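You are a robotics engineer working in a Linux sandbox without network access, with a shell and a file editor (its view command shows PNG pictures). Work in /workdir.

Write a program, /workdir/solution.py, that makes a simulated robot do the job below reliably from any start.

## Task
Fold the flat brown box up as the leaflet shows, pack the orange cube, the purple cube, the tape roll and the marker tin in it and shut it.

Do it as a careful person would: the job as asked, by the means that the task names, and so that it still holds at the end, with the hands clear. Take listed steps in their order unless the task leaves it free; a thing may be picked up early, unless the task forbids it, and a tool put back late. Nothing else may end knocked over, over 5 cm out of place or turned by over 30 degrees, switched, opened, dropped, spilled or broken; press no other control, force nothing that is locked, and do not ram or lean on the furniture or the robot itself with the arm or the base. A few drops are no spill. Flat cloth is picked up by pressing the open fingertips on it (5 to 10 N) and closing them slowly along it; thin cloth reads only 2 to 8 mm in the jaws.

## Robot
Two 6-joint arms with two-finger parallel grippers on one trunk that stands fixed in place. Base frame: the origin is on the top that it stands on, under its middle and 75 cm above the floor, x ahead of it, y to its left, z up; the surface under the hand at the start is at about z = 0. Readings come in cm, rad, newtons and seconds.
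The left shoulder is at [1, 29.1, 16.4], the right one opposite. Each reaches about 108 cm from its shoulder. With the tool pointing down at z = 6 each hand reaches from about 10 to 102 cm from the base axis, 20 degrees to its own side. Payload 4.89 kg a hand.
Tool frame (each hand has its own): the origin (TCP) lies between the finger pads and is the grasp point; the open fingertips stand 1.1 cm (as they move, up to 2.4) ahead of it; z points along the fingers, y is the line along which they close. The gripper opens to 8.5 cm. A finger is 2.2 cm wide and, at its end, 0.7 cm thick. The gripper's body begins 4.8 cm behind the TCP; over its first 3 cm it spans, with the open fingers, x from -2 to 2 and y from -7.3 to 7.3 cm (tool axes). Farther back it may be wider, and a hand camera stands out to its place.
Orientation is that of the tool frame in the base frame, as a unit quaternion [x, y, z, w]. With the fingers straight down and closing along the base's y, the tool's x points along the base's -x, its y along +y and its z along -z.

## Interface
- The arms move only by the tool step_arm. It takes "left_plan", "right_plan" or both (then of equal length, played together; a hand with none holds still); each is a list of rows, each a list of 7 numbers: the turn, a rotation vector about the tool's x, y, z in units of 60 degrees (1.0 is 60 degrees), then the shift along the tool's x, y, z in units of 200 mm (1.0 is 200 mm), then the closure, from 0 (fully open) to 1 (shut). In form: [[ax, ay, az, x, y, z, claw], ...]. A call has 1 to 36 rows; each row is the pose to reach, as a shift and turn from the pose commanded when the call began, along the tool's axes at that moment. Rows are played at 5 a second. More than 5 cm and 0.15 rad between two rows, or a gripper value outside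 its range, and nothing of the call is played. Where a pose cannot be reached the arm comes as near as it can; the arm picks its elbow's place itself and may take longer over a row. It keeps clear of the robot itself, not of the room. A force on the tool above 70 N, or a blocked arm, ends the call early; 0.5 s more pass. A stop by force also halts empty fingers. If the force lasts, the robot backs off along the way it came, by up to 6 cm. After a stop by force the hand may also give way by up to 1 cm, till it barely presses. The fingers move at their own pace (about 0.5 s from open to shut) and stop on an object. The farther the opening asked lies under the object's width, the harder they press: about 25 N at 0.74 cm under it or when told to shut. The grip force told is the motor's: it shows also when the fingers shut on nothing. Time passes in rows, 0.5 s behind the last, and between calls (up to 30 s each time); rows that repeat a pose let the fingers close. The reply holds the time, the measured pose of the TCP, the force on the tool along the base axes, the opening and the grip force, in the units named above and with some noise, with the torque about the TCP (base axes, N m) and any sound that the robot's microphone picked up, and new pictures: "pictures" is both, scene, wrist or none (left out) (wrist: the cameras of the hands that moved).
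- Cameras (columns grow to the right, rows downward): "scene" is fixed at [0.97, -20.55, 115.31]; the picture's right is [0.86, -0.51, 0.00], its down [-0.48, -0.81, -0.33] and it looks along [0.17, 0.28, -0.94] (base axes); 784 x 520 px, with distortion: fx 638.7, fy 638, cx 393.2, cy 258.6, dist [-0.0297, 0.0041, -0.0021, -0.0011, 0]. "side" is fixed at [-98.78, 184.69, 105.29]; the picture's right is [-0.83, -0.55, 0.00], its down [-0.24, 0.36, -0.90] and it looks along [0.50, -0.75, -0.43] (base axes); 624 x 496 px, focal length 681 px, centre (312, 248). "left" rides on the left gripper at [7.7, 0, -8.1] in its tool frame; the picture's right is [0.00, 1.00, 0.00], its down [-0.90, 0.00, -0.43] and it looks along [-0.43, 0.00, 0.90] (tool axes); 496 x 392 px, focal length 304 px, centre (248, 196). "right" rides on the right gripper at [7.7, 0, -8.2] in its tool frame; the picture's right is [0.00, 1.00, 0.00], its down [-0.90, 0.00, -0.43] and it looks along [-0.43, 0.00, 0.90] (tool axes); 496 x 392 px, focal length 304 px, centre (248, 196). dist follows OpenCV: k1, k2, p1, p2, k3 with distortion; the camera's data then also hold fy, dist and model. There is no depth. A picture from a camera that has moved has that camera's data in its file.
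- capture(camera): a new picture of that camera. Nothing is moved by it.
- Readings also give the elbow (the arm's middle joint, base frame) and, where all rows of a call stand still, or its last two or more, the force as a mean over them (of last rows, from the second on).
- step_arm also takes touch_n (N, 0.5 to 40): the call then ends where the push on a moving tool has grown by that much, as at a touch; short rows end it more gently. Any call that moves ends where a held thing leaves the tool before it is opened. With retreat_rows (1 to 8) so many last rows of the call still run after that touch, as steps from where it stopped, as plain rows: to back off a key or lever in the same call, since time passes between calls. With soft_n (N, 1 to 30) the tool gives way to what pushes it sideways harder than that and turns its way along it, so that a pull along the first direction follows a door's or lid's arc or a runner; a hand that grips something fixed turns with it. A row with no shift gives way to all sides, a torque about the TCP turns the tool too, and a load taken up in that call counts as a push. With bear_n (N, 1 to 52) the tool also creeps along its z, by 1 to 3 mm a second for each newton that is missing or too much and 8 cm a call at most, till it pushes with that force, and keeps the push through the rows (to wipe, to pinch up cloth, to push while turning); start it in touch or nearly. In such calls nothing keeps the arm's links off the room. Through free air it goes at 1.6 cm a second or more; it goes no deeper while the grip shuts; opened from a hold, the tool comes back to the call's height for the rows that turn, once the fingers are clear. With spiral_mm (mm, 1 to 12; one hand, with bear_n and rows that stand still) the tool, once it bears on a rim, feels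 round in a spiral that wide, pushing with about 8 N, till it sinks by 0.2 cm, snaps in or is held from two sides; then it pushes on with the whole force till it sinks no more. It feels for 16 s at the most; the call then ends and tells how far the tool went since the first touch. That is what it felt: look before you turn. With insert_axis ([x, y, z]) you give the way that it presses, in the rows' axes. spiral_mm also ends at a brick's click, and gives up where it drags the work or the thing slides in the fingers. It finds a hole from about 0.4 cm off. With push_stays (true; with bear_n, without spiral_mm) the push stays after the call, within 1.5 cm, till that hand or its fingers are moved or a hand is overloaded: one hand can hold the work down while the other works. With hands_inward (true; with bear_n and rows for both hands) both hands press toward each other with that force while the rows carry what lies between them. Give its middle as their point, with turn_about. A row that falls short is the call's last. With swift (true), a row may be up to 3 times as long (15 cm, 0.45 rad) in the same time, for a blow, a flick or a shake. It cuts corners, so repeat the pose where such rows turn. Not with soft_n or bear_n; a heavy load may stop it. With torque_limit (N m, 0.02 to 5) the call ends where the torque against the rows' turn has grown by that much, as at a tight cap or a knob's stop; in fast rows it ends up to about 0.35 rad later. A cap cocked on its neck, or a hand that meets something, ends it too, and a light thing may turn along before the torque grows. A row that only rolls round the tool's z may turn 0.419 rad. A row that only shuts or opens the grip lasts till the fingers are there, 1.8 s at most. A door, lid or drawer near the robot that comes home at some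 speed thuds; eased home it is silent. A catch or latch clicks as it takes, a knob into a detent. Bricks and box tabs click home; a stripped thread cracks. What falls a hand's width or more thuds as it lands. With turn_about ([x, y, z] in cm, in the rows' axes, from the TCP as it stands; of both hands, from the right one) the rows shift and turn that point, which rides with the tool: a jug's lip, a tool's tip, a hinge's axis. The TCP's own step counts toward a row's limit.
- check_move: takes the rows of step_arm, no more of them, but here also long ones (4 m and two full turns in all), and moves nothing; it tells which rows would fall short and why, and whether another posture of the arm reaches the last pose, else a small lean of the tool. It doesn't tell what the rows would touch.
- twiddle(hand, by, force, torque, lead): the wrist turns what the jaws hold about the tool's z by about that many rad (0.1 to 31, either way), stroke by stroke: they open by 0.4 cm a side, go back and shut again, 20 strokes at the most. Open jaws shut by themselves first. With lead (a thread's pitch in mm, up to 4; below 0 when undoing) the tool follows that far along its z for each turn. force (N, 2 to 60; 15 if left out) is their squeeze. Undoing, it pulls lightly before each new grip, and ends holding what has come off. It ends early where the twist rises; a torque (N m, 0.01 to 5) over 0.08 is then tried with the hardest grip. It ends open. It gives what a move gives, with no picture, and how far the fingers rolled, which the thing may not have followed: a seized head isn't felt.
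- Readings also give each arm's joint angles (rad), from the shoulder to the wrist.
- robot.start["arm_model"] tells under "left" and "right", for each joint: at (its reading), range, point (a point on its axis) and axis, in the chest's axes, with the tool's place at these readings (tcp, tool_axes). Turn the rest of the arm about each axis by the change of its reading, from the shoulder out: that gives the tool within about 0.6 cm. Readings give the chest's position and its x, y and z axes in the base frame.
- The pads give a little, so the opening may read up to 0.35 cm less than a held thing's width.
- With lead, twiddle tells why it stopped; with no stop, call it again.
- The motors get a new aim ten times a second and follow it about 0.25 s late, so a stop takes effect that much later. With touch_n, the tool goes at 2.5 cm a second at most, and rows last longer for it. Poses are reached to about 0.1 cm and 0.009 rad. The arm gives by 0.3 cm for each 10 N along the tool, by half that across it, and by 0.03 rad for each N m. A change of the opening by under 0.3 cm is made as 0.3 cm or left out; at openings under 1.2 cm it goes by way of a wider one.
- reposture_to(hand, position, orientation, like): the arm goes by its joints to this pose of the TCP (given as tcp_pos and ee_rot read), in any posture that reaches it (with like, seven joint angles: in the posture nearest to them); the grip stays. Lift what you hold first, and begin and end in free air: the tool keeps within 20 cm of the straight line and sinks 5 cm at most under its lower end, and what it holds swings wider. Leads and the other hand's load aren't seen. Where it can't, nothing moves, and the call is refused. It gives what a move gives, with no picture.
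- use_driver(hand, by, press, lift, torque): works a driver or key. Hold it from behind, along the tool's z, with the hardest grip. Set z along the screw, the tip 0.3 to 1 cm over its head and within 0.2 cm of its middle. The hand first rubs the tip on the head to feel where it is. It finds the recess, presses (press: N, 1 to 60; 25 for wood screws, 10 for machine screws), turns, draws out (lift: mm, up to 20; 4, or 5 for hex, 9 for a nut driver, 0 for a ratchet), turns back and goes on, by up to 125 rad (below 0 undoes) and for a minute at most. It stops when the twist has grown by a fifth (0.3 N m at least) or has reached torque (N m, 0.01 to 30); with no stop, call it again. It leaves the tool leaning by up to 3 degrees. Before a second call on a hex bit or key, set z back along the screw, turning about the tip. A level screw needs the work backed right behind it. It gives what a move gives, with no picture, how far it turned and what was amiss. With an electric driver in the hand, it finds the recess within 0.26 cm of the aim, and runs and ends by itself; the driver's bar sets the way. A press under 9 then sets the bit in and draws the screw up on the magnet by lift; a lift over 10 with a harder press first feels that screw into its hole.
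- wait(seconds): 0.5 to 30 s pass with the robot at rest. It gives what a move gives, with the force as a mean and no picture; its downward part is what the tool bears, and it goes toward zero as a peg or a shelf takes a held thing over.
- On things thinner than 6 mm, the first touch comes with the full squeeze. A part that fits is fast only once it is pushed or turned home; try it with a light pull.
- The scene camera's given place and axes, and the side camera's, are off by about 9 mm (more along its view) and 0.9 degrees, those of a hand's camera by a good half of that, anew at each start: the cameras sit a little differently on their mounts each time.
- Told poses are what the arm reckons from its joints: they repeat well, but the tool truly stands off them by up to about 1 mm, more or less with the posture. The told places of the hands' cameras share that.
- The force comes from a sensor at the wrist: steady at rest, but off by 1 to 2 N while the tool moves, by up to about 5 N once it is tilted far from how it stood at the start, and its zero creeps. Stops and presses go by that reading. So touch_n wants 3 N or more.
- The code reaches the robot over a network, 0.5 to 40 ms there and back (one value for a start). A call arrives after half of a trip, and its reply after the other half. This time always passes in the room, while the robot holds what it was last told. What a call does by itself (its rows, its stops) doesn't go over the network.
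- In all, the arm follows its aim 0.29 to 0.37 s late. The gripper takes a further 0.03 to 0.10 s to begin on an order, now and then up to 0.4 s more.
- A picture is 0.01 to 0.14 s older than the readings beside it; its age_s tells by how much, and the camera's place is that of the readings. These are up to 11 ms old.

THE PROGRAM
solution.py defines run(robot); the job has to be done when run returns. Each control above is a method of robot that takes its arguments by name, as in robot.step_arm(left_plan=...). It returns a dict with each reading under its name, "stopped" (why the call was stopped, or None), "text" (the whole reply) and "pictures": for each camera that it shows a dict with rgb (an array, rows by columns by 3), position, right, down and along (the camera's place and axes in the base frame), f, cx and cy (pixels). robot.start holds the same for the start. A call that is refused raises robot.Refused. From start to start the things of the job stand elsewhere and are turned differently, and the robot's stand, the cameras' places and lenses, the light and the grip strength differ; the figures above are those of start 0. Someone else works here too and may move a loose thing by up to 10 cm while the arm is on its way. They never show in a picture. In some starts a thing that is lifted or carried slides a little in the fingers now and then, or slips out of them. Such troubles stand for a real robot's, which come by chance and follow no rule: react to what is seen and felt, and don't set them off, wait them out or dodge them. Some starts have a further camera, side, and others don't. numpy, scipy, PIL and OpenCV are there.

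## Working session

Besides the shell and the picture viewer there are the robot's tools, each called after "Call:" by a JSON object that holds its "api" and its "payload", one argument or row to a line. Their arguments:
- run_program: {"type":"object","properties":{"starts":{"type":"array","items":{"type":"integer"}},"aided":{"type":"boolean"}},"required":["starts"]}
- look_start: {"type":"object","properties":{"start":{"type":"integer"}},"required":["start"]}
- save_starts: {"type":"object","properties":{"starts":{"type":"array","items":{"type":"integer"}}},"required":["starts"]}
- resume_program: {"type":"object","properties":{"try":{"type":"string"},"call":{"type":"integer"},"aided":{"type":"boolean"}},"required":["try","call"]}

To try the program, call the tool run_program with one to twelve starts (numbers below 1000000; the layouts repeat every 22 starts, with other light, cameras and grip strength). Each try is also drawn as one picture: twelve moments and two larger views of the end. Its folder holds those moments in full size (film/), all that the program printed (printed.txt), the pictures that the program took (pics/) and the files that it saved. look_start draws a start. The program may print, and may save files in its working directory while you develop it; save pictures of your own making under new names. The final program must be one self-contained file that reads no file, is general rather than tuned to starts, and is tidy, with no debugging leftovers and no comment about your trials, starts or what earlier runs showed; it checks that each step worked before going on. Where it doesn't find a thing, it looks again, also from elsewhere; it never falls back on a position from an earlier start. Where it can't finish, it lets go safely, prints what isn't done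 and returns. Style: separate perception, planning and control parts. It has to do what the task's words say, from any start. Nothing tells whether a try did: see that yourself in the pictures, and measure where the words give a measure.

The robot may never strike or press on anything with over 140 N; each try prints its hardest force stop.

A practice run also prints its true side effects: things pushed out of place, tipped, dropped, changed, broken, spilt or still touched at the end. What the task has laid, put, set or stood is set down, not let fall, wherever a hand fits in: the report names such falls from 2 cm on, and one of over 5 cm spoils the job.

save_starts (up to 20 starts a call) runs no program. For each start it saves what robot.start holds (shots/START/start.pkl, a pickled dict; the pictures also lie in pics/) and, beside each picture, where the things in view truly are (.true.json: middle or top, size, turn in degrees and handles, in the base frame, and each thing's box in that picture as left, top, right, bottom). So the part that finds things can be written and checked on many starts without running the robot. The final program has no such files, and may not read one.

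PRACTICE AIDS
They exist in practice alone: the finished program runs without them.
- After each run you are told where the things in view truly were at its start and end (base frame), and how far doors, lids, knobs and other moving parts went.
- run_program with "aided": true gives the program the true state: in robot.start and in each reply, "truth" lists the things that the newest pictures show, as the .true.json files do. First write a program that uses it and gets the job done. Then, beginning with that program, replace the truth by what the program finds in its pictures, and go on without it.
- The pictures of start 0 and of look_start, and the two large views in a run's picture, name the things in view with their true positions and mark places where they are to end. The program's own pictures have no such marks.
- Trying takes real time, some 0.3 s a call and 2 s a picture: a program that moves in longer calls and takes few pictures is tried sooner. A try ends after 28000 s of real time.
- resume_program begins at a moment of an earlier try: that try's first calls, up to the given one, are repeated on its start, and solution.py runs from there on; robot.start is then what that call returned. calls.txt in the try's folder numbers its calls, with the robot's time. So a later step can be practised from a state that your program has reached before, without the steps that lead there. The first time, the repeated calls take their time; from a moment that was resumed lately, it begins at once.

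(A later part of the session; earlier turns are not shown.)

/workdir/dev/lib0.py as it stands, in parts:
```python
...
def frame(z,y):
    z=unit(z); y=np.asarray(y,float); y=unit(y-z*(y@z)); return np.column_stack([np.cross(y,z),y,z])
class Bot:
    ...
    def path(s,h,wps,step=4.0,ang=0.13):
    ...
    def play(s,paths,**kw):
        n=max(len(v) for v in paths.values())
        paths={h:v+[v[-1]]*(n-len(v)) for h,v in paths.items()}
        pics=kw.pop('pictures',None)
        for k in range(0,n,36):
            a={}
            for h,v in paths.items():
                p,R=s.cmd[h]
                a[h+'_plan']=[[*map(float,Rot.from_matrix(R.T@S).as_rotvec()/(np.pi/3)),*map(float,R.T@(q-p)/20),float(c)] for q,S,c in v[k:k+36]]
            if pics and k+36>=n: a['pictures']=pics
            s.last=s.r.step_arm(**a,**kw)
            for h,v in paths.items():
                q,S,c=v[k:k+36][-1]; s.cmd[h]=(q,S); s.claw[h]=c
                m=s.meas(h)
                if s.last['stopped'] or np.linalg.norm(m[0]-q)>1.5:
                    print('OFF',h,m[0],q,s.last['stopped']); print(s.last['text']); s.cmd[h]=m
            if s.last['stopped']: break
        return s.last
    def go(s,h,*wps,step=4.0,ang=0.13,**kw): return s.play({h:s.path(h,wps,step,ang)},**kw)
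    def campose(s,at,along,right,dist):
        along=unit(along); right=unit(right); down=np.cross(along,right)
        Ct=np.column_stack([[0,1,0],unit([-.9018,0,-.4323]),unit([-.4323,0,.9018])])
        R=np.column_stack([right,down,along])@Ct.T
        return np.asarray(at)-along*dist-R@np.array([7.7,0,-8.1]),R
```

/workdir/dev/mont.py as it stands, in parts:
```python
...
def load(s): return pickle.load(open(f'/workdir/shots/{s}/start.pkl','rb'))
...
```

View /workdir/view/b.png

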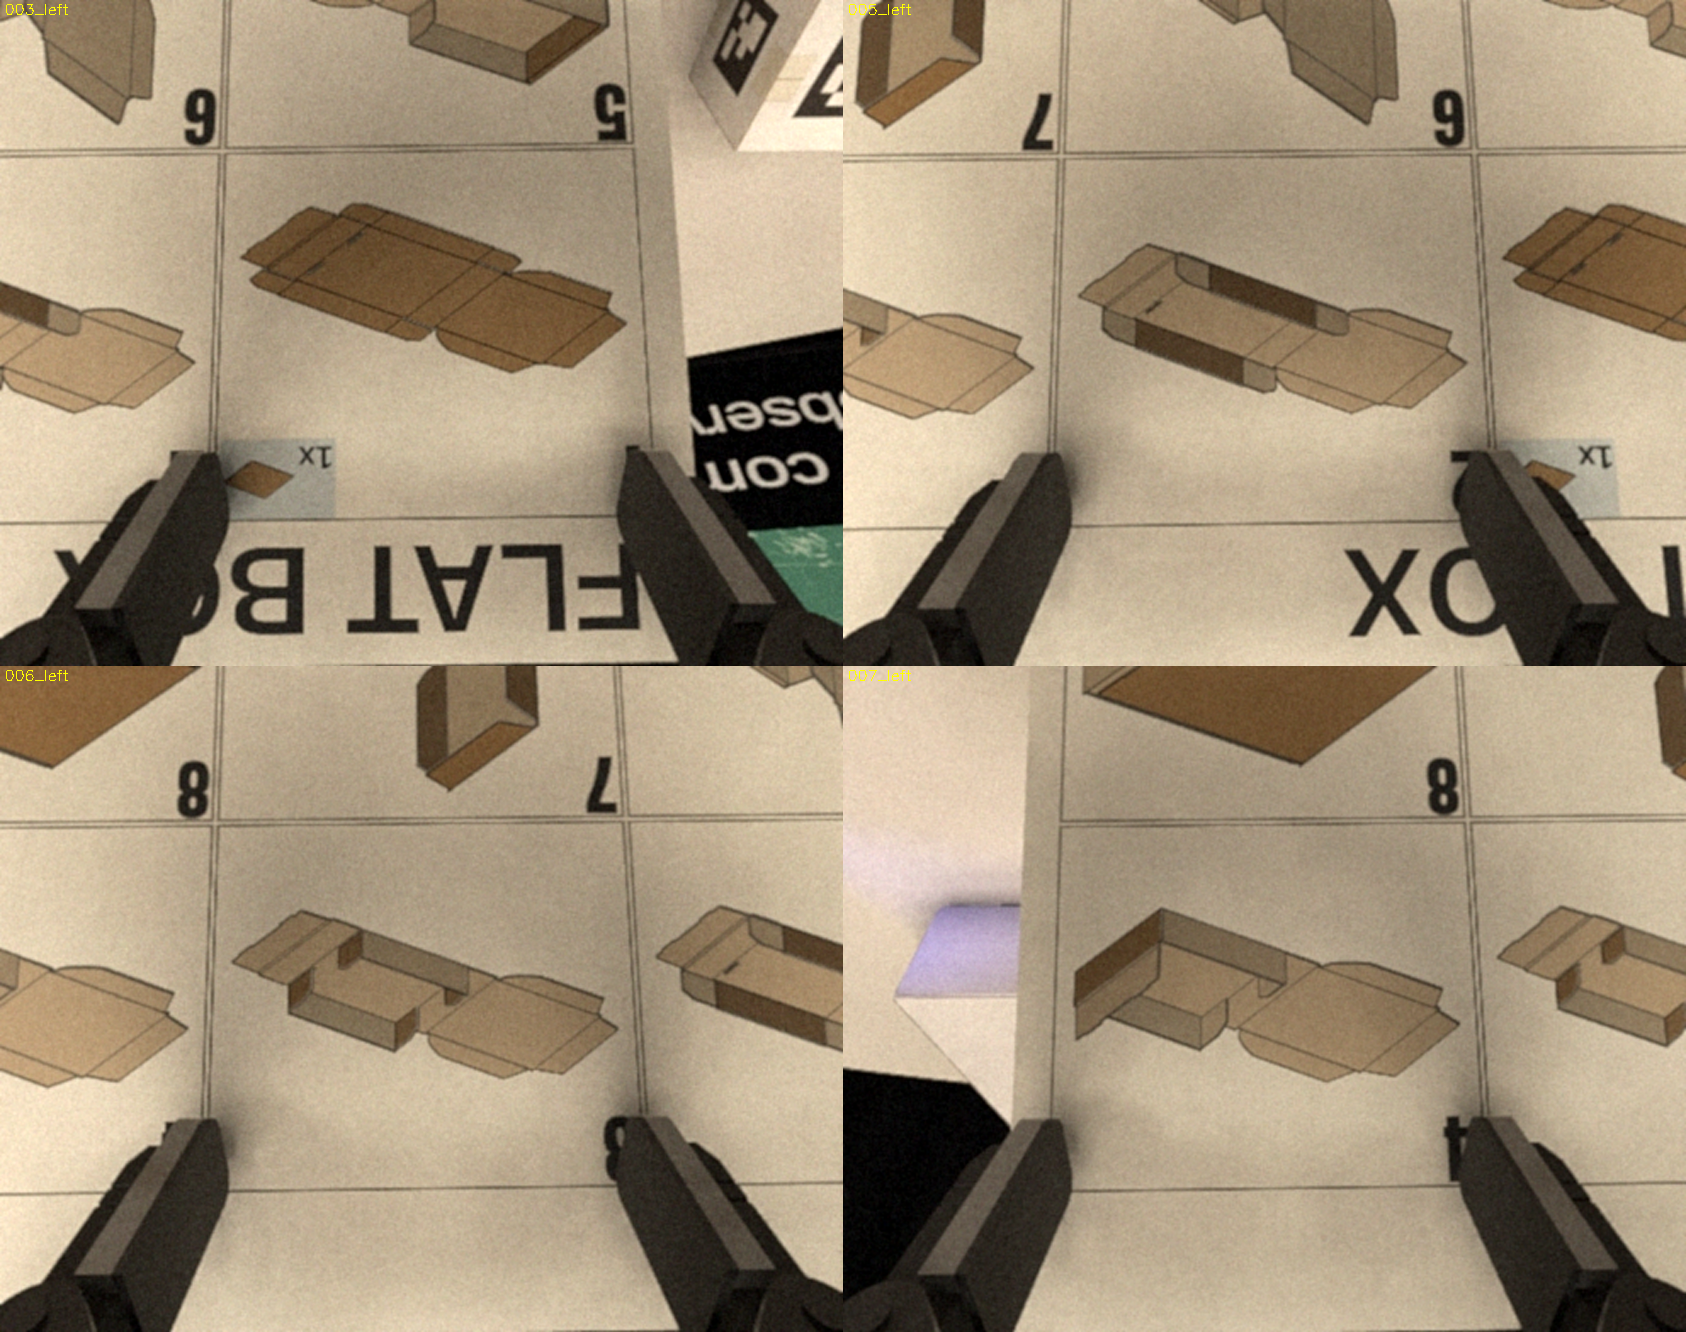

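View /workdir/view/c.png

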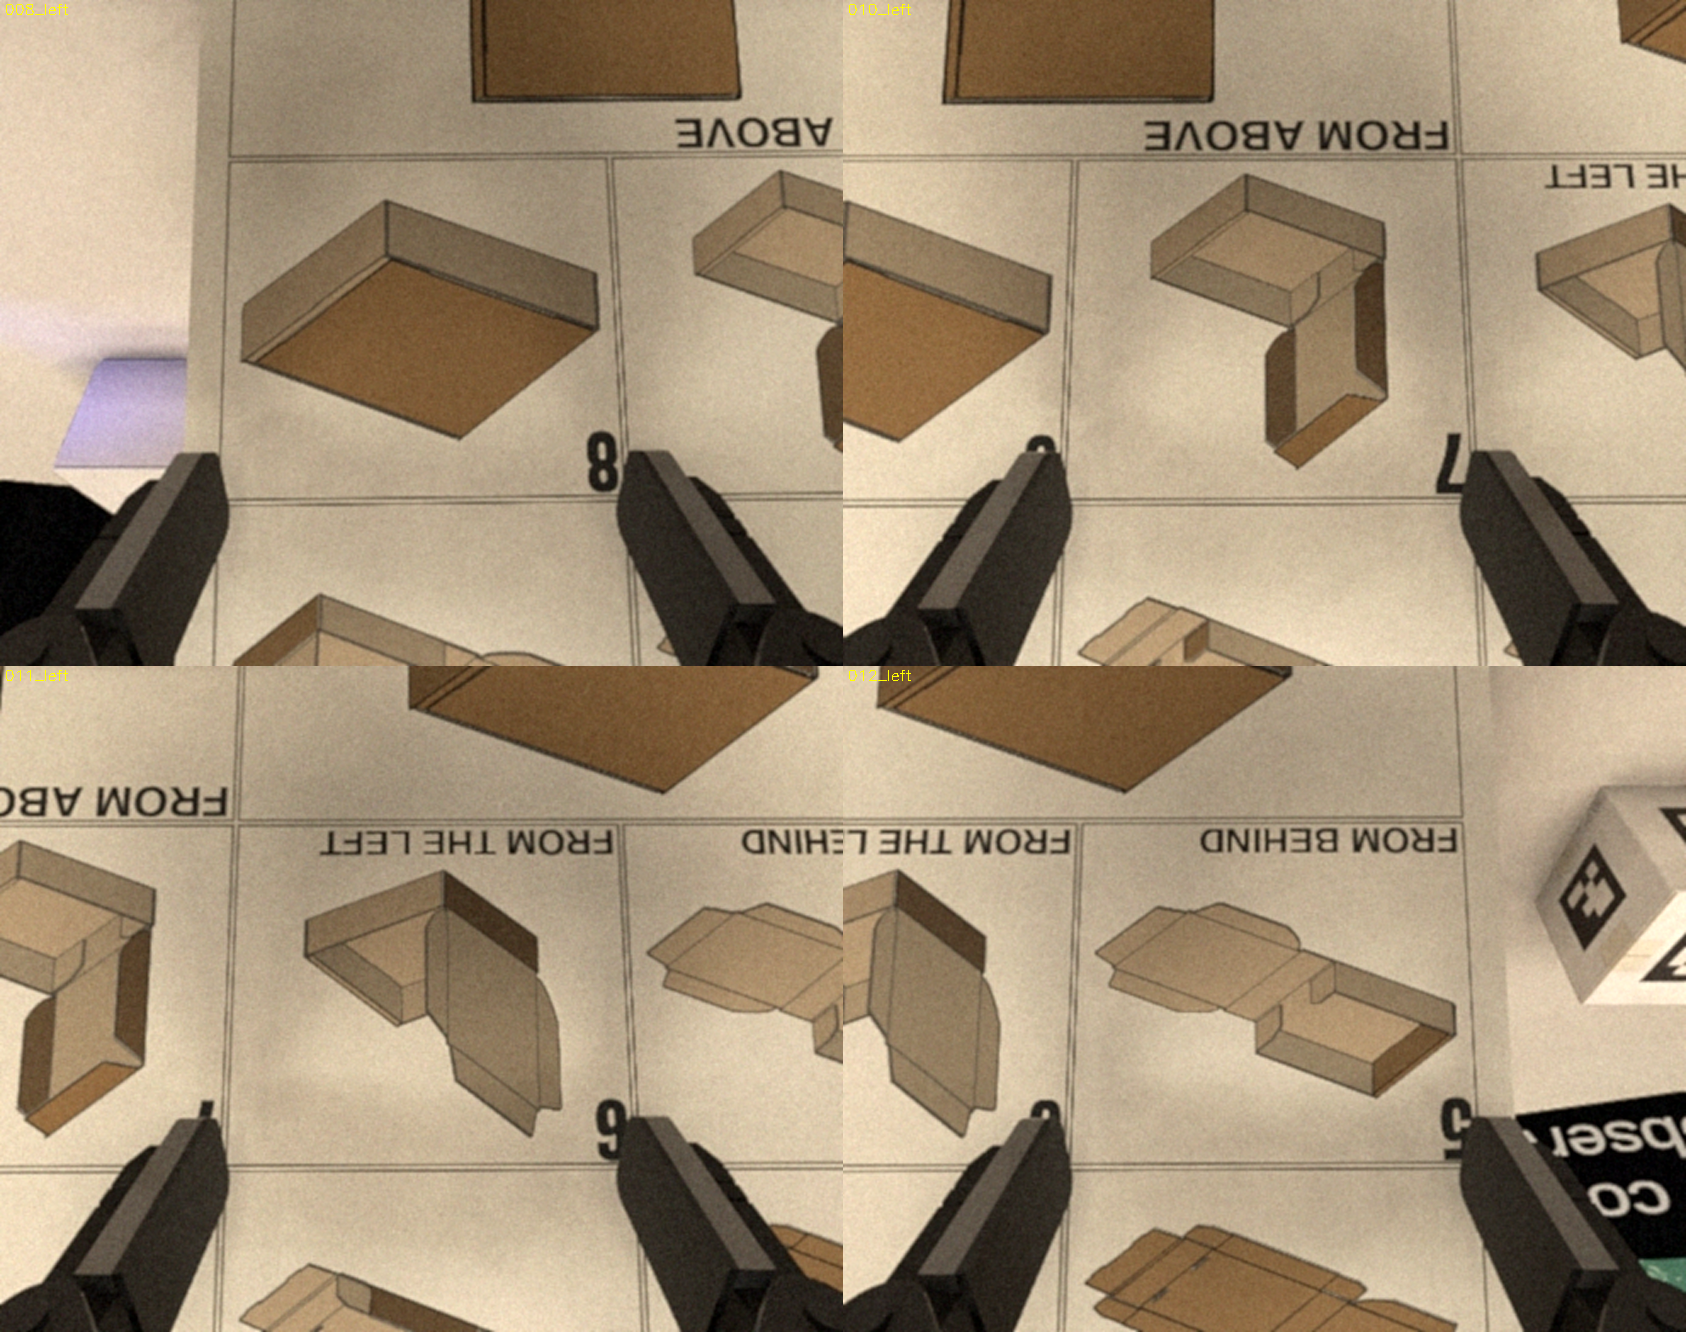

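View /workdir/view/d.png

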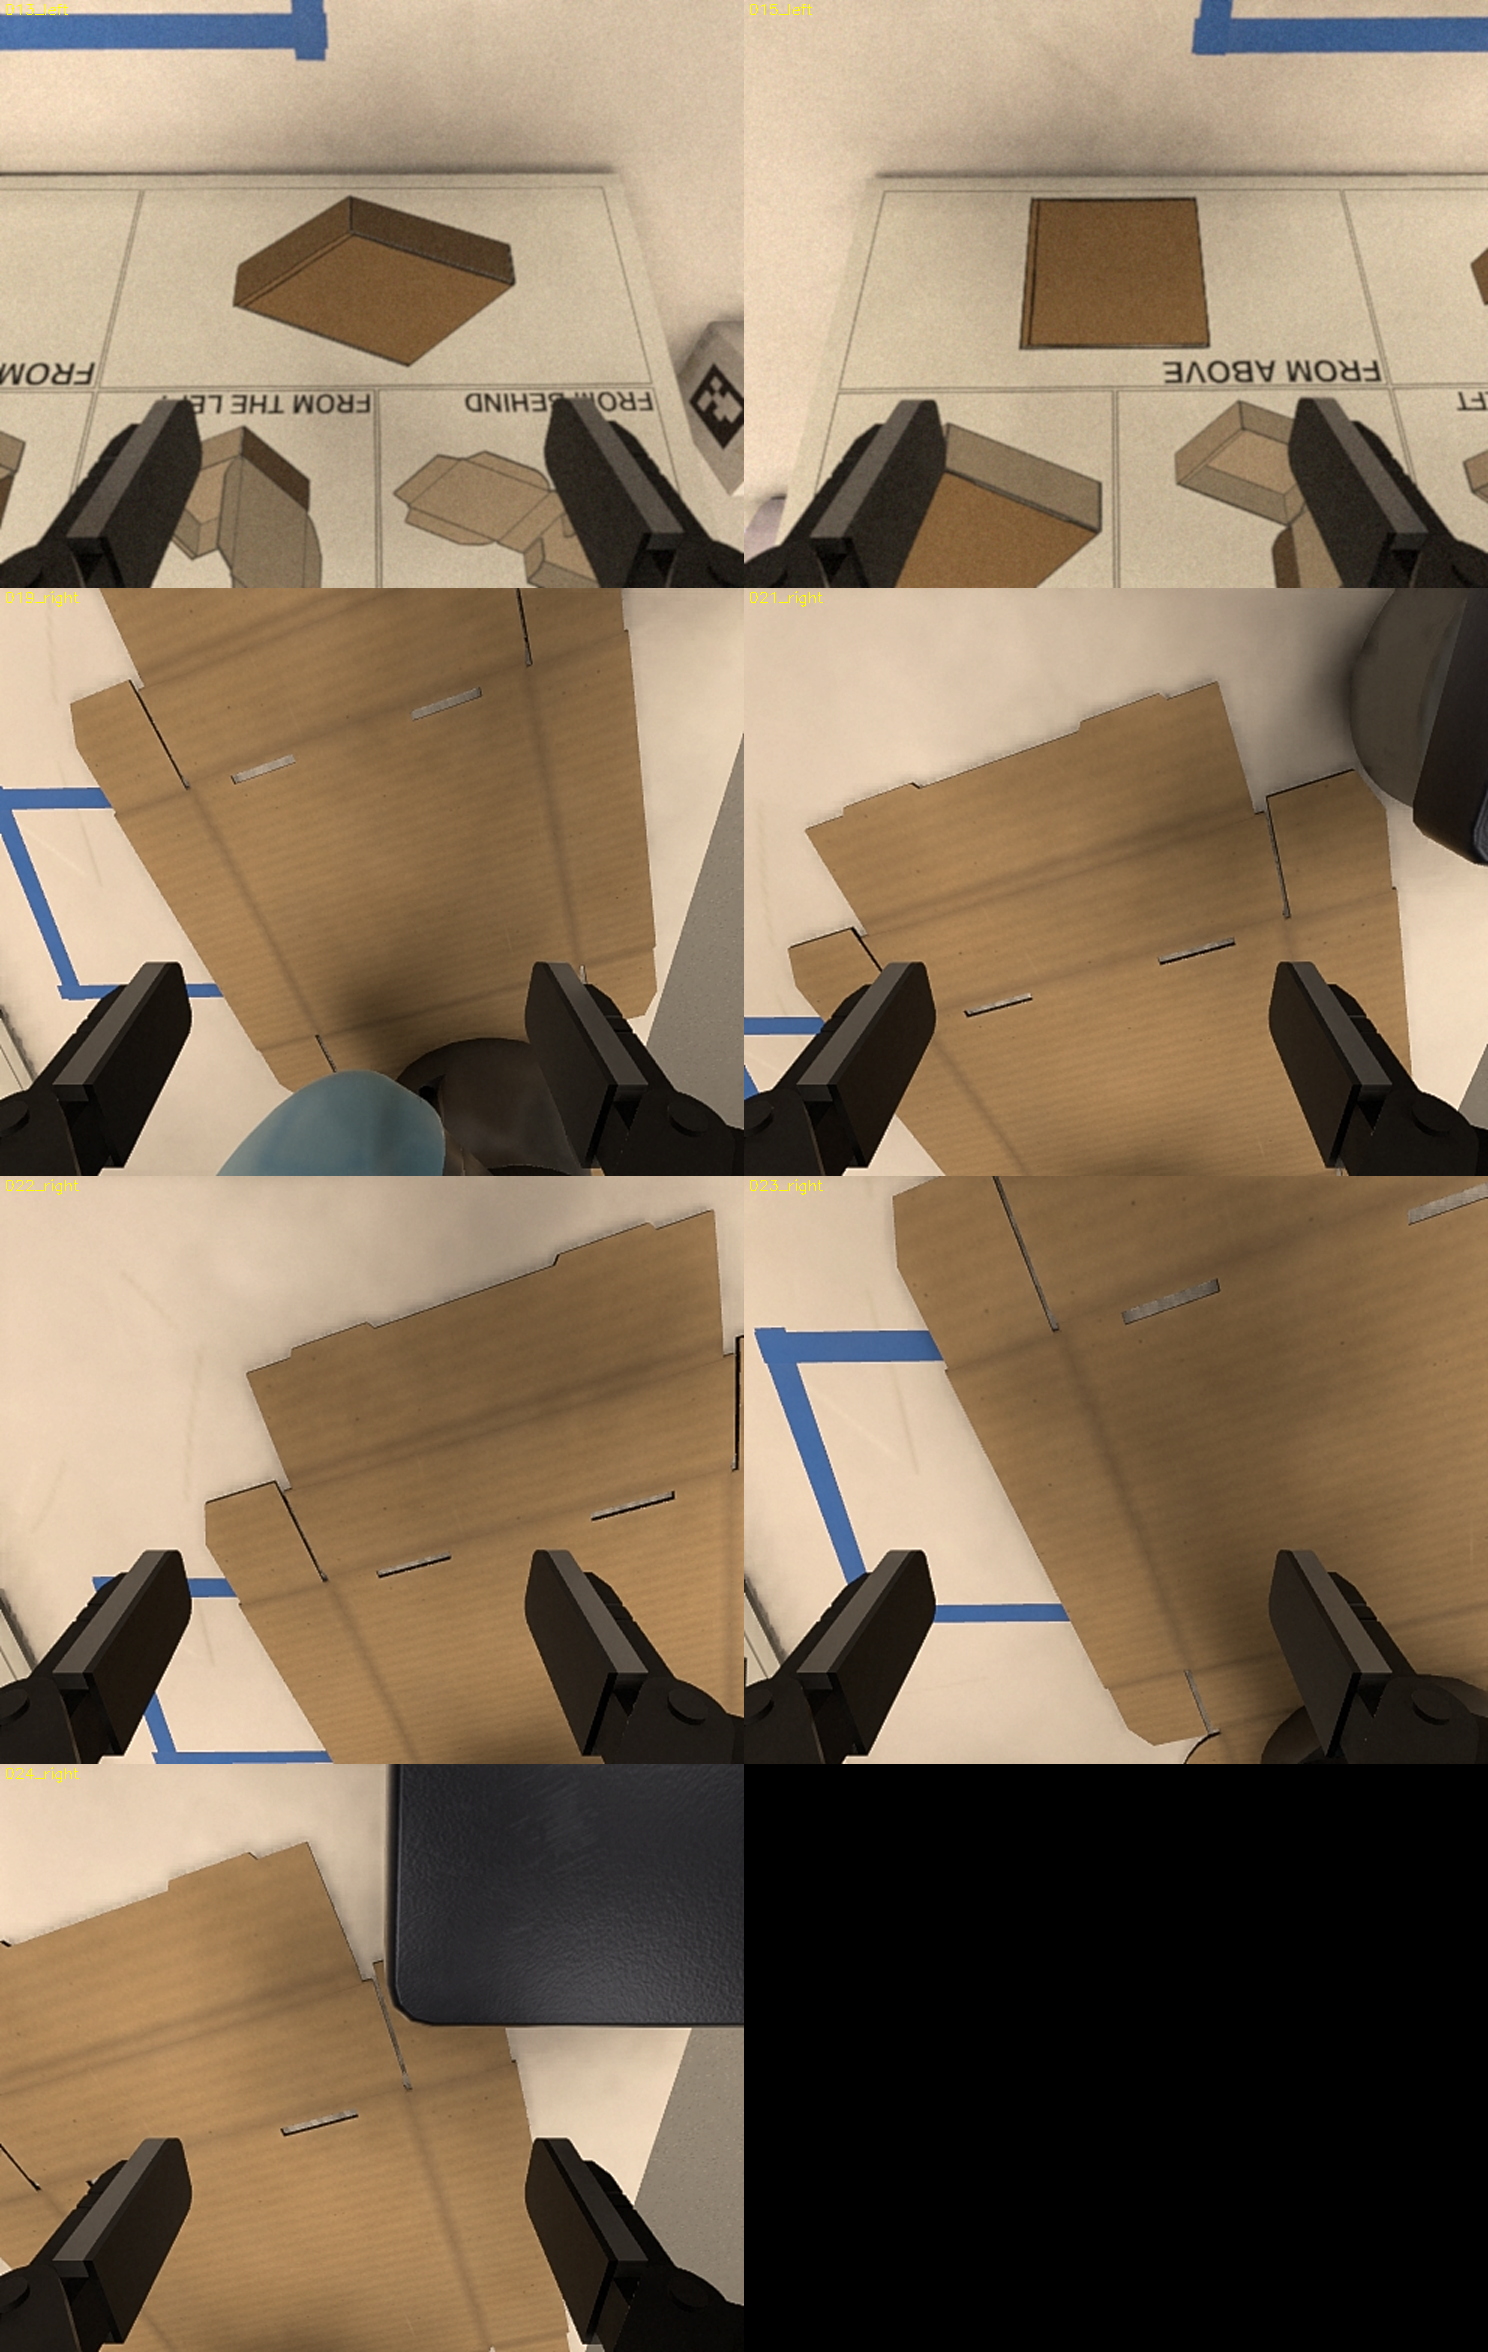

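```bash
cd /workdir; pip list 2>/dev/null | head -40; which gcc g++ cc; cat >> dev/lib0.py <<'E'
def Rz(a): return Rot.from_euler('z',a,degrees=True).as_matrix()
def brief(b,h,tag=''):
    r=b.last; print(tag,h,'t',r['time_s'],'p',r[h+'_tcp_pos'],'cmd',np.round(b.cmd[h][0],2),'F',r[h+'_contact_force'],'T',r[h+'_wrist_torque'],'w',r[h+'_grip_width'],r['stopped'] or '')
def truth(r): return {t['name'].replace('flat brown box','box').replace('box ',''):t for t in r.get('truth',[])}
def angles(r,tag=''):
    T=truth(r); print(tag,'BOX',{k:T['box'][k] for k in('centre','yaw','tilt')} if 'box' in T else None,{t['name'][15:]:t['now'] for t in r.get('truth',[]) if t['name'].startswith('flat brown') and 'now' in t})
E
cat > dev/t2.py <<'E'
import json
def run(robot):
    b=Bot(robot)
    D=frame([0,0,-1],[0,1,0])
    T=truth(robot.start); c=np.array(T['box']['centre']); B=Rz(T['box']['yaw'])
    b.go('left',([50,30,40],D),([40,70,40],D))
    b.go('right',([40,-20,35],D))
    allT={}
    for x,y in((0,-14),(0,0),(0,14),(0,28)):
        at=c+B@[x,y,0]
        r=b.go('right',b.campose(at,[0,0,-1],B@[-1,0,0],30),pictures='wrist')
        allT.update(truth(r))
    for k,t in allT.items():
        if t['name'].startswith('flat brown') and 'pivot' in t:
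            print(k,'c',np.round(B.T@(t['centre']-c),2),'piv',np.round(B.T@(t['pivot']-c),2),'ax',np.round(B.T@t['axis'],1),t['shut_open'])
    E=frame([0,0,-1],[-1,0,0])
    b.go('right',(c+[0,0,20],E,1),(c+[0,0,4],E,1),(None,None,1))
    brief(b,'right')
    b.go('right',(c+[0,0,1.5],E,1),step=0.3,touch_n=4); brief(b,'right')
    b.go('right',(None,None),(None,None),(None,None)); brief(b,'right')
    for k in range(4):
        b.go('right',(b.cmd['right'][0]+[0,0,-.1],None),(None,None),(None,None),(None,None)); brief(b,'right')
    for k in range(5):
        r=b.go('right',(b.cmd['right'][0]+[-1,1.5,0],None),(None,None),(None,None),step=.5); brief(b,'right')
    r=robot.capture(camera='scene'); angles(r)
    for k in range(5):
        r=b.go('right',(b.cmd['right'][0]+[-1.5,1.5,0],None),(None,None),(None,None),step=.5); brief(b,'right')
    r=robot.capture(camera='scene'); angles(r)
    b.go('right',(b.cmd['right'][0]+[0,0,10],None))
E
sed -i 's/b.go(.right.,(b.cmd\[.right.\]\[0\]+\[-1,1.5,0\]/b.go("right",(b.cmd["right"][0]+[-1,0,0]/; s/+\[-1.5,1.5,0\]/+[-1.5,0,0]/' dev/t2.py
cat dev/lib0.py dev/t2.py > solution.py
```

```text
which: no gcc in (/usr/local/sbin:/usr/local/bin:/usr/sbin:/usr/bin:/sbin:/bin)
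which: no g++ in (/usr/local/sbin:/usr/local/bin:/usr/sbin:/usr/bin:/sbin:/bin)
which: no cc in (/usr/local/sbin:/usr/local/bin:/usr/sbin:/usr/bin:/sbin:/bin)
```

Call:
{"api": "run_program", "payload": {
  "starts": [12],
  "aided": true
}}

```text
start 12: the program crashed; ended at 15 s after 9 calls; force stops 0; side effects: none; picture: runs/004_start12/film.png
truly, at the start (base frame, cm): flat brown box middle [18.9, 22.6, 0.2], turned -29.0 degrees; orange cube middle [19.5, -12.9, 2.1], turned 20.0 degrees; flat brown box inside top [18.9, 22.8, 0.3], turned -29.0 degrees; purple cube middle [28.7, -10.7, 2.1], turned 8.0 degrees; tape roll middle [22.0, -23.1, 1.4], turned 13.0 degrees; marker tin middle [31.1, -20.9, 1.9], turned 13.0 degrees; flat box leaflet middle [53.3, 21.9, 13.3], turned -99.0 degrees; mailer box lid middle [79.0, 5.3, 7.5], turned to -0.0 degrees (shut 0.0, open 125.0); blue marker box middle [71.5, -47.0, 3.4], turned -102.0 degrees; violet test lamp middle [48.6, -38.6, 4.2], turned 142.0 degrees; large mailer box middle [82.2, 5.2, 4.1], turned -91.0 degrees; test lamp switch middle [46.7, -41.1, 3.0], turned to 7.0 degrees (shut -7.0, open 7.0); flat brown box right lid wing middle [40.3, 39.0, 0.2], turned to 0.0 degrees (shut 90.0, open 0.0); flat brown box right back ear middle [35.3, 27.8, 0.2], turned to 0.0 degrees (shut 90.0, open 0.0); small white box middle [53.1, 55.1, 3.4], turned -90.0 degrees; flat brown box right side middle [29.3, 16.9, 0.2], turned to 0.0 degrees (shut 90.0, open 0.0)
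truly, at the end (base frame, cm): flat brown box middle [18.9, 22.6, 0.2], turned -29.0 degrees; orange cube middle [19.5, -12.9, 2.1], turned 20.0 degrees; flat brown box inside top [18.9, 22.8, 0.3], turned -29.0 degrees; purple cube middle [28.7, -10.7, 2.1], turned 8.0 degrees; tape roll middle [22.0, -23.1, 1.4], turned 13.0 degrees; marker tin middle [31.1, -20.9, 1.9], turned 13.0 degrees; flat brown box front wall middle [12.9, 11.7, 0.2], turned to -0.0 degrees (shut 90.0, open 0.0); flat brown box wall top middle [11.5, 9.3, 0.2], turned to -0.0 degrees (shut 90.0, open 0.0); flat brown box inner wall middle [10.2, 6.8, 0.2], turned to 0.0 degrees (shut 90.0, open 0.0); flat brown box right front ear middle [23.3, 6.0, 0.2], turned to -0.0 degrees (shut 90.0, open 0.0); flat brown box left front ear middle [2.4, 17.4, 0.2], turned to -0.0 degrees (shut 90.0, open 0.0); flat brown box right side middle [29.3, 16.9, 0.2], turned to 0.0 degrees (shut 90.0, open 0.0); flat brown box left side middle [8.4, 28.4, 0.2], turned to 0.0 degrees (shut 90.0, open 0.0); flat brown box back wall middle [24.9, 33.5, 0.2], turned to -0.0 degrees (shut 90.0, open 0.0); flat brown box right back ear middle [35.3, 27.8, 0.2], turned to 0.0 degrees (shut 90.0, open 0.0); flat brown box left back ear middle [14.4, 39.2, 0.2], turned to 0.0 degrees (shut 90.0, open 0.0)
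truly, parts that move: mailer box lid turns from 0 (shut) to 125 (open) degrees: -0 at the start, -0 to -0 on the way, -0 at the end; test lamp switch turns from -7 (shut) to 7 (open) degrees: 7 at the start, 7 to 7 on the way, 7 at the end; flat brown box right lid wing turns from 90 (shut) to 0 (open) degrees: 0 at the start, 0 to 0 on the way, 0 at the end; flat brown box right back ear turns from 90 (shut) to 0 (open) degrees: 0 at the start, 0 to 0 on the way, 0 at the end; flat brown box right side turns from 90 (shut) to 0 (open) degrees: 0 at the start, 0 to 0 on the way, 0 at the end; flat brown box lid flap turns from 90 (shut) to 0 (open) degrees: 0 at the start, 0 to 0 on the way, 0 at the end; flat brown box front wall turns from 90 (shut) to 0 (open) degrees: -0 at the start, -0 to -0 on the way, -0 at the end; flat brown box wall top turns from 90 (shut) to 0 (open) degrees: -0 at the start, -0 to -0 on the way, -0 at the end

right_joint angles: [1.161, 0.415, 0.0, 1.4, 1.375, 1.527, 0.094]
right_elbow: [12.19, -25.99, 55.28]
right hand out of reach, approached as far as the arm can: row 1 (row 1: the arm would meet the other arm; short by 1.7 cm and 0.105 rad)
right joints allow a turn about the tool's z of: [2.443, -3.142]
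chest position: [-0.0, 0.0, 16.41]
chest axes: [[1.0, 0.0, 0.0], [0.0, 1.0, 0.0], [0.0, 0.0, 1.0]]
 right t 13.5 p [14.18, 13.23, 19.7] cmd [14.18 13.23 19.7 ] F [1.3, 0.5, -0.6] T [-0.08, 0.14, -0.08] w 0.0 
OFF right [14.27 13.3  19.6 ] [16.60742857 18.04885714 10.44285714] None
time_s: 14.6
left_tcp_pos: [40.02, 70.03, 40.03]
left_ee_rot: [0.0, 1.0, 0.0, 0.0]
left_contact_force: [-0.4, -0.2, -0.6]
left_wrist_torque: [0.03, -0.06, 0.0]
left_grip_width: 8.52
left_gripper_force: 0.1
left_joint angles: [-0.998, -0.159, 0.0, 1.58, 1.419, 1.571, -0.998]
left_elbow: [2.88, 35.99, 58.41]
right_tcp_pos: [14.27, 13.3, 19.6]
right_ee_rot: [-0.492, 0.842, -0.11, -0.189]
right_contact_force: [1.2, -0.1, -0.5]
right_wrist_torque: [0.0, 0.12, -0.09]
right_grip_width: 0.0
right_gripper_force: 25.2
right_joint angles: [1.161, 0.417, 0.0, 1.4, 1.377, 1.527, 0.094]
right_elbow: [12.21, -25.91, 55.3]
right hand out of reach, approached as far as the arm can: row 2 (row 2: the arm would meet the other arm; short by 0.5 cm and 0.017 rad)
right joints allow a turn about the tool's z of: [2.443, 0.0]
chest position: [-0.0, 0.0, 16.41]
chest axes: [[1.0, 0.0, 0.0], [0.0, 1.0, 0.0], [0.0, 0.0, 1.0]]
Traceback (most recent call last):
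  File "solution.py", line 69, in run
    b.go('right',(c+[0,0,1.5],E,1),step=0.3,touch_n=4); brief(b,'right')
    ~~~~^^^^^^^^^^^^^^^^^^^^^^^^^^^^^^^^^^^^^^^^^^^^^^
  File "solution.py", line 39, in go
    def go(s,h,*wps,step=4.0,ang=0.13,**kw): return s.play({h:s.path(h,wps,step,ang)},**kw)
                                                    ~~~~~~^^^^^^^^^^^^^^^^^^^^^^^^^^^^^^^^^
  File "solution.py", line 31, in play
    s.last=s.r.step_arm(**a,**kw)
           ~~~~~~~~~~~~^^^^^^^^^^
Refused: row 1 steps farther than a row can; nothing moved
```

```bash
cd /workdir; grep -E "^OFF|piv|out of reach" runs/004_start12/printed.txt; cat > dev/ortho.py <<'E'
import json,cv2,numpy as np,sys
def loadpic(f):
    d=json.load(open(f[:-4]+'.json')); d['rgb']=cv2.imread(f)[...,::-1].copy()
    for k in('position','right','down','along'): d[k]=np.array(d[k])
    return d
def project(c,P):
    Q=(P-c['position'])@np.column_stack([c['right'],c['down'],c['along']])
    z=np.maximum(Q[...,2],1e-3); x,y=Q[...,0]/z,Q[...,1]/z
    if 'dist' in c:
        k1,k2,p1,p2,k3=c['dist']; r=x*x+y*y; g=1+k1*r+k2*r*r+k3*r**3
        x,y=x*g+2*p1*x*y+p2*(r+2*x*x),y*g+p1*(r+2*y*y)+2*p2*x*y
    return np.stack([c['f']*x+c['cx'],c.get('fy',c['f'])*y+c['cy']],-1)
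def ortho(c,o,yaw,xr,yr,s=20,z=0.3):
    a=np.radians(yaw); X,Y=np.meshgrid(np.arange(xr[0],xr[1],1/s),np.arange(yr[1],yr[0],-1/s))
    P=np.stack([o[0]+X*np.cos(a)-Y*np.sin(a),o[1]+X*np.sin(a)+Y*np.cos(a),X*0+z],-1)
    uv=project(c,P).astype(np.float32)-0.5
    return cv2.remap(c['rgb'],uv[...,0],uv[...,1],cv2.INTER_CUBIC)
def grid(im,xr,yr,s):
    im=im.copy(); ov=im.copy()
    for x in range(int(np.ceil(xr[0])),int(xr[1])+1):
        u=int(round((x-xr[0])*s)); cv2.line(ov,(u,0),(u,im.shape[0]),(0,255,255) if x%5==0 else (0,0,255),1)
        if x%5==0: cv2.putText(im,str(x),(u+2,12),0,.45,(255,0,0),1)
    for y in range(int(np.ceil(yr[0])),int(yr[1])+1):
        v=int(round((yr[1]-y)*s)); cv2.line(ov,(0,v),(im.shape[1],v),(0,255,255) if y%5==0 else (0,0,255),1)
        if y%5==0: cv2.putText(im,str(y),(2,v-2),0,.45,(255,0,0),1)
    return cv2.addWeighted(im,.8,ov,.2,0)
E
cat > /tmp/o.py <<'E'
import sys; sys.path.insert(0,'/workdir/dev')
from ortho import *
import glob
fs=sorted(glob.glob('runs/004_start12/pics/*right.png'))[1:]; print(fs)
xr,yr=(-17,17),(-23,43)
ims=[grid(ortho(loadpic(f),[18.9,22.6],-29,xr,yr,20),xr,yr,20) for f in [fs[0],fs[-1],'runs/004_start12/pics/000_scene.png']]
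cv2.imwrite('view/a.png',np.hstack(ims)[...,::-1])
E
python3 /tmp/o.py
```

```text
OFF right [14.12 13.06 19.7 ] [20.56872065 25.61045174 19.56738265] None
right hand out of reach, approached as far as the arm can: row 1 (row 1: the arm would meet the other arm; short by 3.4 cm and 0.0 rad)
OFF right [14.11 13.06 19.71] [27.35605533 37.85512764 19.56738265] None
right hand out of reach, approached as far as the arm can: row 1 (row 1: the arm would meet the other arm; short by 3.5 cm and 0.0 rad)
OFF right [14.11 13.06 19.7 ] [34.14339002 50.09980354 19.56738265] None
right hand out of reach, approached as far as the arm can: row 1 (row 1: the arm would meet the other arm; short by 3.8 cm and 0.0 rad)
front wall c [  0.04 -12.44   0.  ] piv [-0.03 -9.85  0.  ] ax [-1. -0.  0.] [90.0, 0.0]
wall top c [ -0.02 -15.22   0.  ] piv [ 1.000e-02 -1.486e+01  0.000e+00] ax [-1. -0.  0.] [90.0, 0.0]
inner wall c [  0.05 -18.04   0.  ] piv [  0.03 -15.53   0.  ] ax [-1. -0.  0.] [90.0, 0.0]
right front ear c [ 11.9  -12.39   0.  ] piv [12.   -9.47  0.  ] ax [-1. -0.  0.] [90.0, 0.0]
left front ear c [-11.91 -12.55   0.  ] piv [-11.95  -9.59   0.  ] ax [-1. -0.  0.] [90.0, 0.0]
right side c [11.86  0.06  0.  ] piv [9.35 0.04 0.  ] ax [ 0. -1.  0.] [90.0, 0.0]
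left side c [-12.    -0.02   0.  ] piv [-9.49 -0.    0.  ] ax [-0.  1.  0.] [90.0, 0.0]
back wall c [-0.04 12.44  0.  ] piv [-0.11  9.89  0.  ] ax [1. 0. 0.] [90.0, 0.0]
right back ear c [11.82 12.5   0.  ] piv [11.9   9.68  0.  ] ax [1. 0. 0.] [90.0, 0.0]
left back ear c [-11.98  12.34   0.  ] piv [-12.04   9.56   0.  ] ax [1. 0. 0.] [90.0, 0.0]
OFF right [14.18 13.23 19.7 ] [18.9 22.6  4.2] None
right hand out of reach, approached as far as the arm can: row 1 (row 1: the arm would meet the other arm; short by 1.7 cm and 0.105 rad)
OFF right [14.27 13.3  19.6 ] [16.60742857 18.04885714 10.44285714] None
right hand out of reach, approached as far as the arm can: row 2 (row 2: the arm would meet the other arm; short by 0.5 cm and 0.017 rad)
['runs/004_start12/pics/004_right.png', 'runs/004_start12/pics/005_right.png', 'runs/004_start12/pics/006_right.png', 'runs/004_start12/pics/007_right.png']
```

View /workdir/view/a.png

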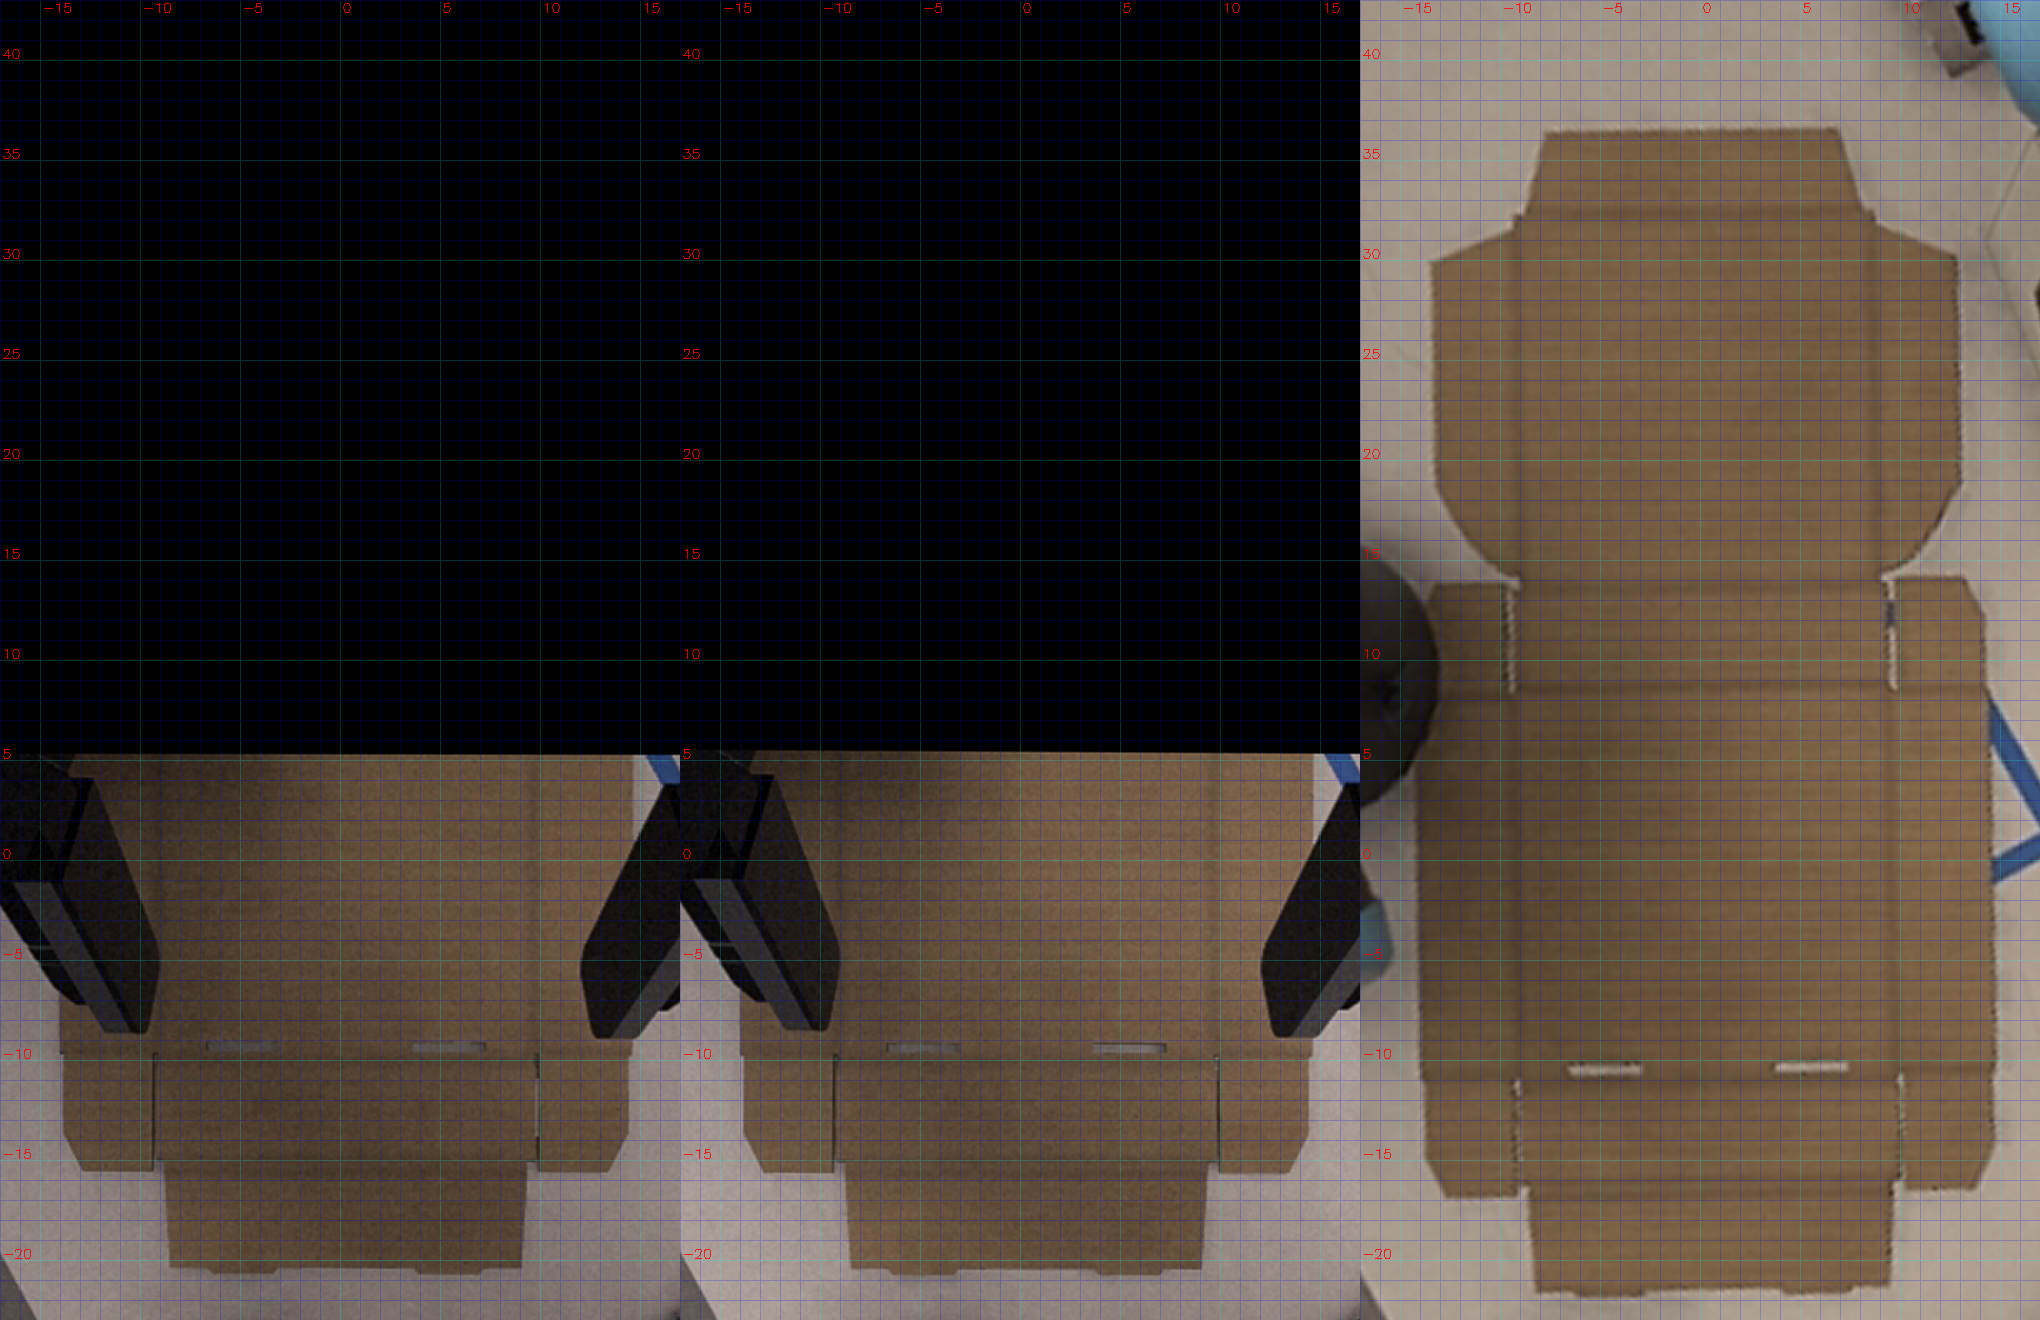

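```bash
cd /workdir; cat > dev/kin.py <<'E'
import numpy as np
SIGN={'left':-1.0,'right':1.0}
BASE={'left':np.array([6.,42.,16.4]),'right':np.array([6.,-42.,16.4])}
UP=np.array([0,0,1.])
def links(h,p,R):
    """joint readings and link points; None when out of reach"""
    s=SIGN[h]; t=R[:,2]; W=p-24.2*t; r=W-BASE[h]; rho=np.hypot(r[0],r[1])
    if rho<13.6: return None
    phi=np.arctan2(r[1],r[0])-s*np.arcsin(13.4/rho)
    u=np.array([np.cos(phi),np.sin(phi),0]); a=np.array([-u[1],u[0],0])
    q6=np.arccos(np.clip(s*a@t,-1,1)); psi=np.arctan2(-t@u,-t[2])
    d=u*np.cos(psi)-UP*np.sin(psi)
    w2=W-10*d; w1=w2-s*12.7*a; v=w1-BASE[h]; x,z=v@u,v[2]; L2=x*x+z*z
    c=(L2-42.5**2-39.2**2)/(2*42.5*39.2)
    if abs(c)>1: return None
    q4=np.arccos(c); q2=np.arctan2(x,z)-np.arctan2(39.2*np.sin(q4),42.5+39.2*c)
    q7=s*np.arctan2(np.cross(-d,R[:,0])@t,-d@R[:,0])
    sh=BASE[h]+s*13.8*a; ua=u*np.sin(q2)+UP*np.cos(q2); el=sh+42.5*ua-s*13.1*a
    return dict(q=np.array([s*phi,q2,0,q4,q2+q4-psi,q6,q7]),a=s*a,sh=sh,ua=ua,el=el,w1=w1,w2=w2,W=W,d=d)
if __name__=='__main__':
    import pickle
    from scipy.spatial.transform import Rotation as Rot
    for s in range(3):
        d=pickle.load(open(f'/workdir/shots/{s}/start.pkl','rb'))
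        for h in SIGN: print(np.round(links(h,np.array(d[h+'_tcp_pos']),Rot.from_quat(d[h+'_ee_rot']).as_matrix())['q']-d[h+'_joint angles'],3))
    print(links('right',np.array([14.27,13.3,19.6]),Rot.from_quat([-0.492, 0.842, -0.11, -0.189]).as_matrix())['q'],[1.161, 0.417, 0.0, 1.4, 1.377, 1.527, 0.094])
E
python3 dev/kin.py
python3 - <<'E'
import re
s=open('/workdir/dev/lib0.py').read()
s=s.replace("print('OFF',h,m[0],q,s.last['stopped']); print(s.last['text']); s.cmd[h]=m","print('OFF',h,m[0],np.round(q,1),s.last['stopped'],[l for l in s.last['text'].split('\\n') if 'reach' in l]); s.cmd[h]=m; off=True")
s=s.replace("            a={}\n","            a={}; off=False\n").replace("if s.last['stopped']: break","if off: break")
open('/workdir/dev/lib0.py','w').write(s)
E
cat > dev/t3.py <<'E'
def run(robot):
    b=Bot(robot)
    D=frame([0,0,-1],[0,1,0]); E=frame([0,0,-1],[-1,0,0])
    T=truth(robot.start); c=np.array(T['box']['centre']); B=Rz(T['box']['yaw'])
    b.go('left',([50,10,42],D),([32,5,38],D))
    b.go('right',([40,-30,40],D))
    # the left hand is photographed by the right
    b.go('right',b.campose([32,5,42],[0,1,0],[-1,0,0],28))
    for R,cl in((D,0),(Rz(-90)@D,0),(Rz(-90)@D,.5),(Rz(-90)@D,1)):
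        b.go('left',(None,R,cl),(None,None),(None,None),(None,None),(None,None)); robot.capture(camera='right'); brief(b,'left')
    b.go('right',([35,-25,35],D))
    b.go('left',([35,25,40],D))
    p=c+B@[3,-6,0]
    b.go('right',(p+[0,0,20],E,1),(p+[0,0,4],E,1),(None,None,1))
    brief(b,'right')
    b.go('right',(p+[0,0,1.5],E,1),step=0.3,touch_n=4); brief(b,'right')
    b.go('right',(None,None),(None,None),(None,None)); brief(b,'right')
    for k in range(3):
        b.go('right',(b.cmd['right'][0]+[0,0,-.1],None),(None,None),(None,None),(None,None)); brief(b,'right')
    for k in range(5):
        r=b.go('right',(b.cmd['right'][0]+[2,-1,0],None),(None,None),(None,None),step=.5); brief(b,'right')
    r=robot.capture(camera='scene'); angles(r)
    b.go('right',(b.cmd['right'][0]+[0,0,10],None))
E
cat dev/lib0.py dev/t3.py > solution.py
```

```text
[ 0.001 -0.001  0.     0.001  0.002 -0.001 -0.001]
[-0.     0.     0.     0.    -0.001  0.002  0.001]
[-0.001  0.     0.     0.001  0.001 -0.     0.001]
[-0.001  0.     0.     0.001 -0.    -0.     0.001]
[ 0.    -0.001  0.     0.     0.001 -0.     0.   ]
[-0.     0.     0.    -0.001  0.    -0.     0.002]
[1.16043128 0.41688524 0.         1.3993863  1.37719978 1.52622691
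 0.09285972] [1.161, 0.417, 0.0, 1.4, 1.377, 1.527, 0.094]
```

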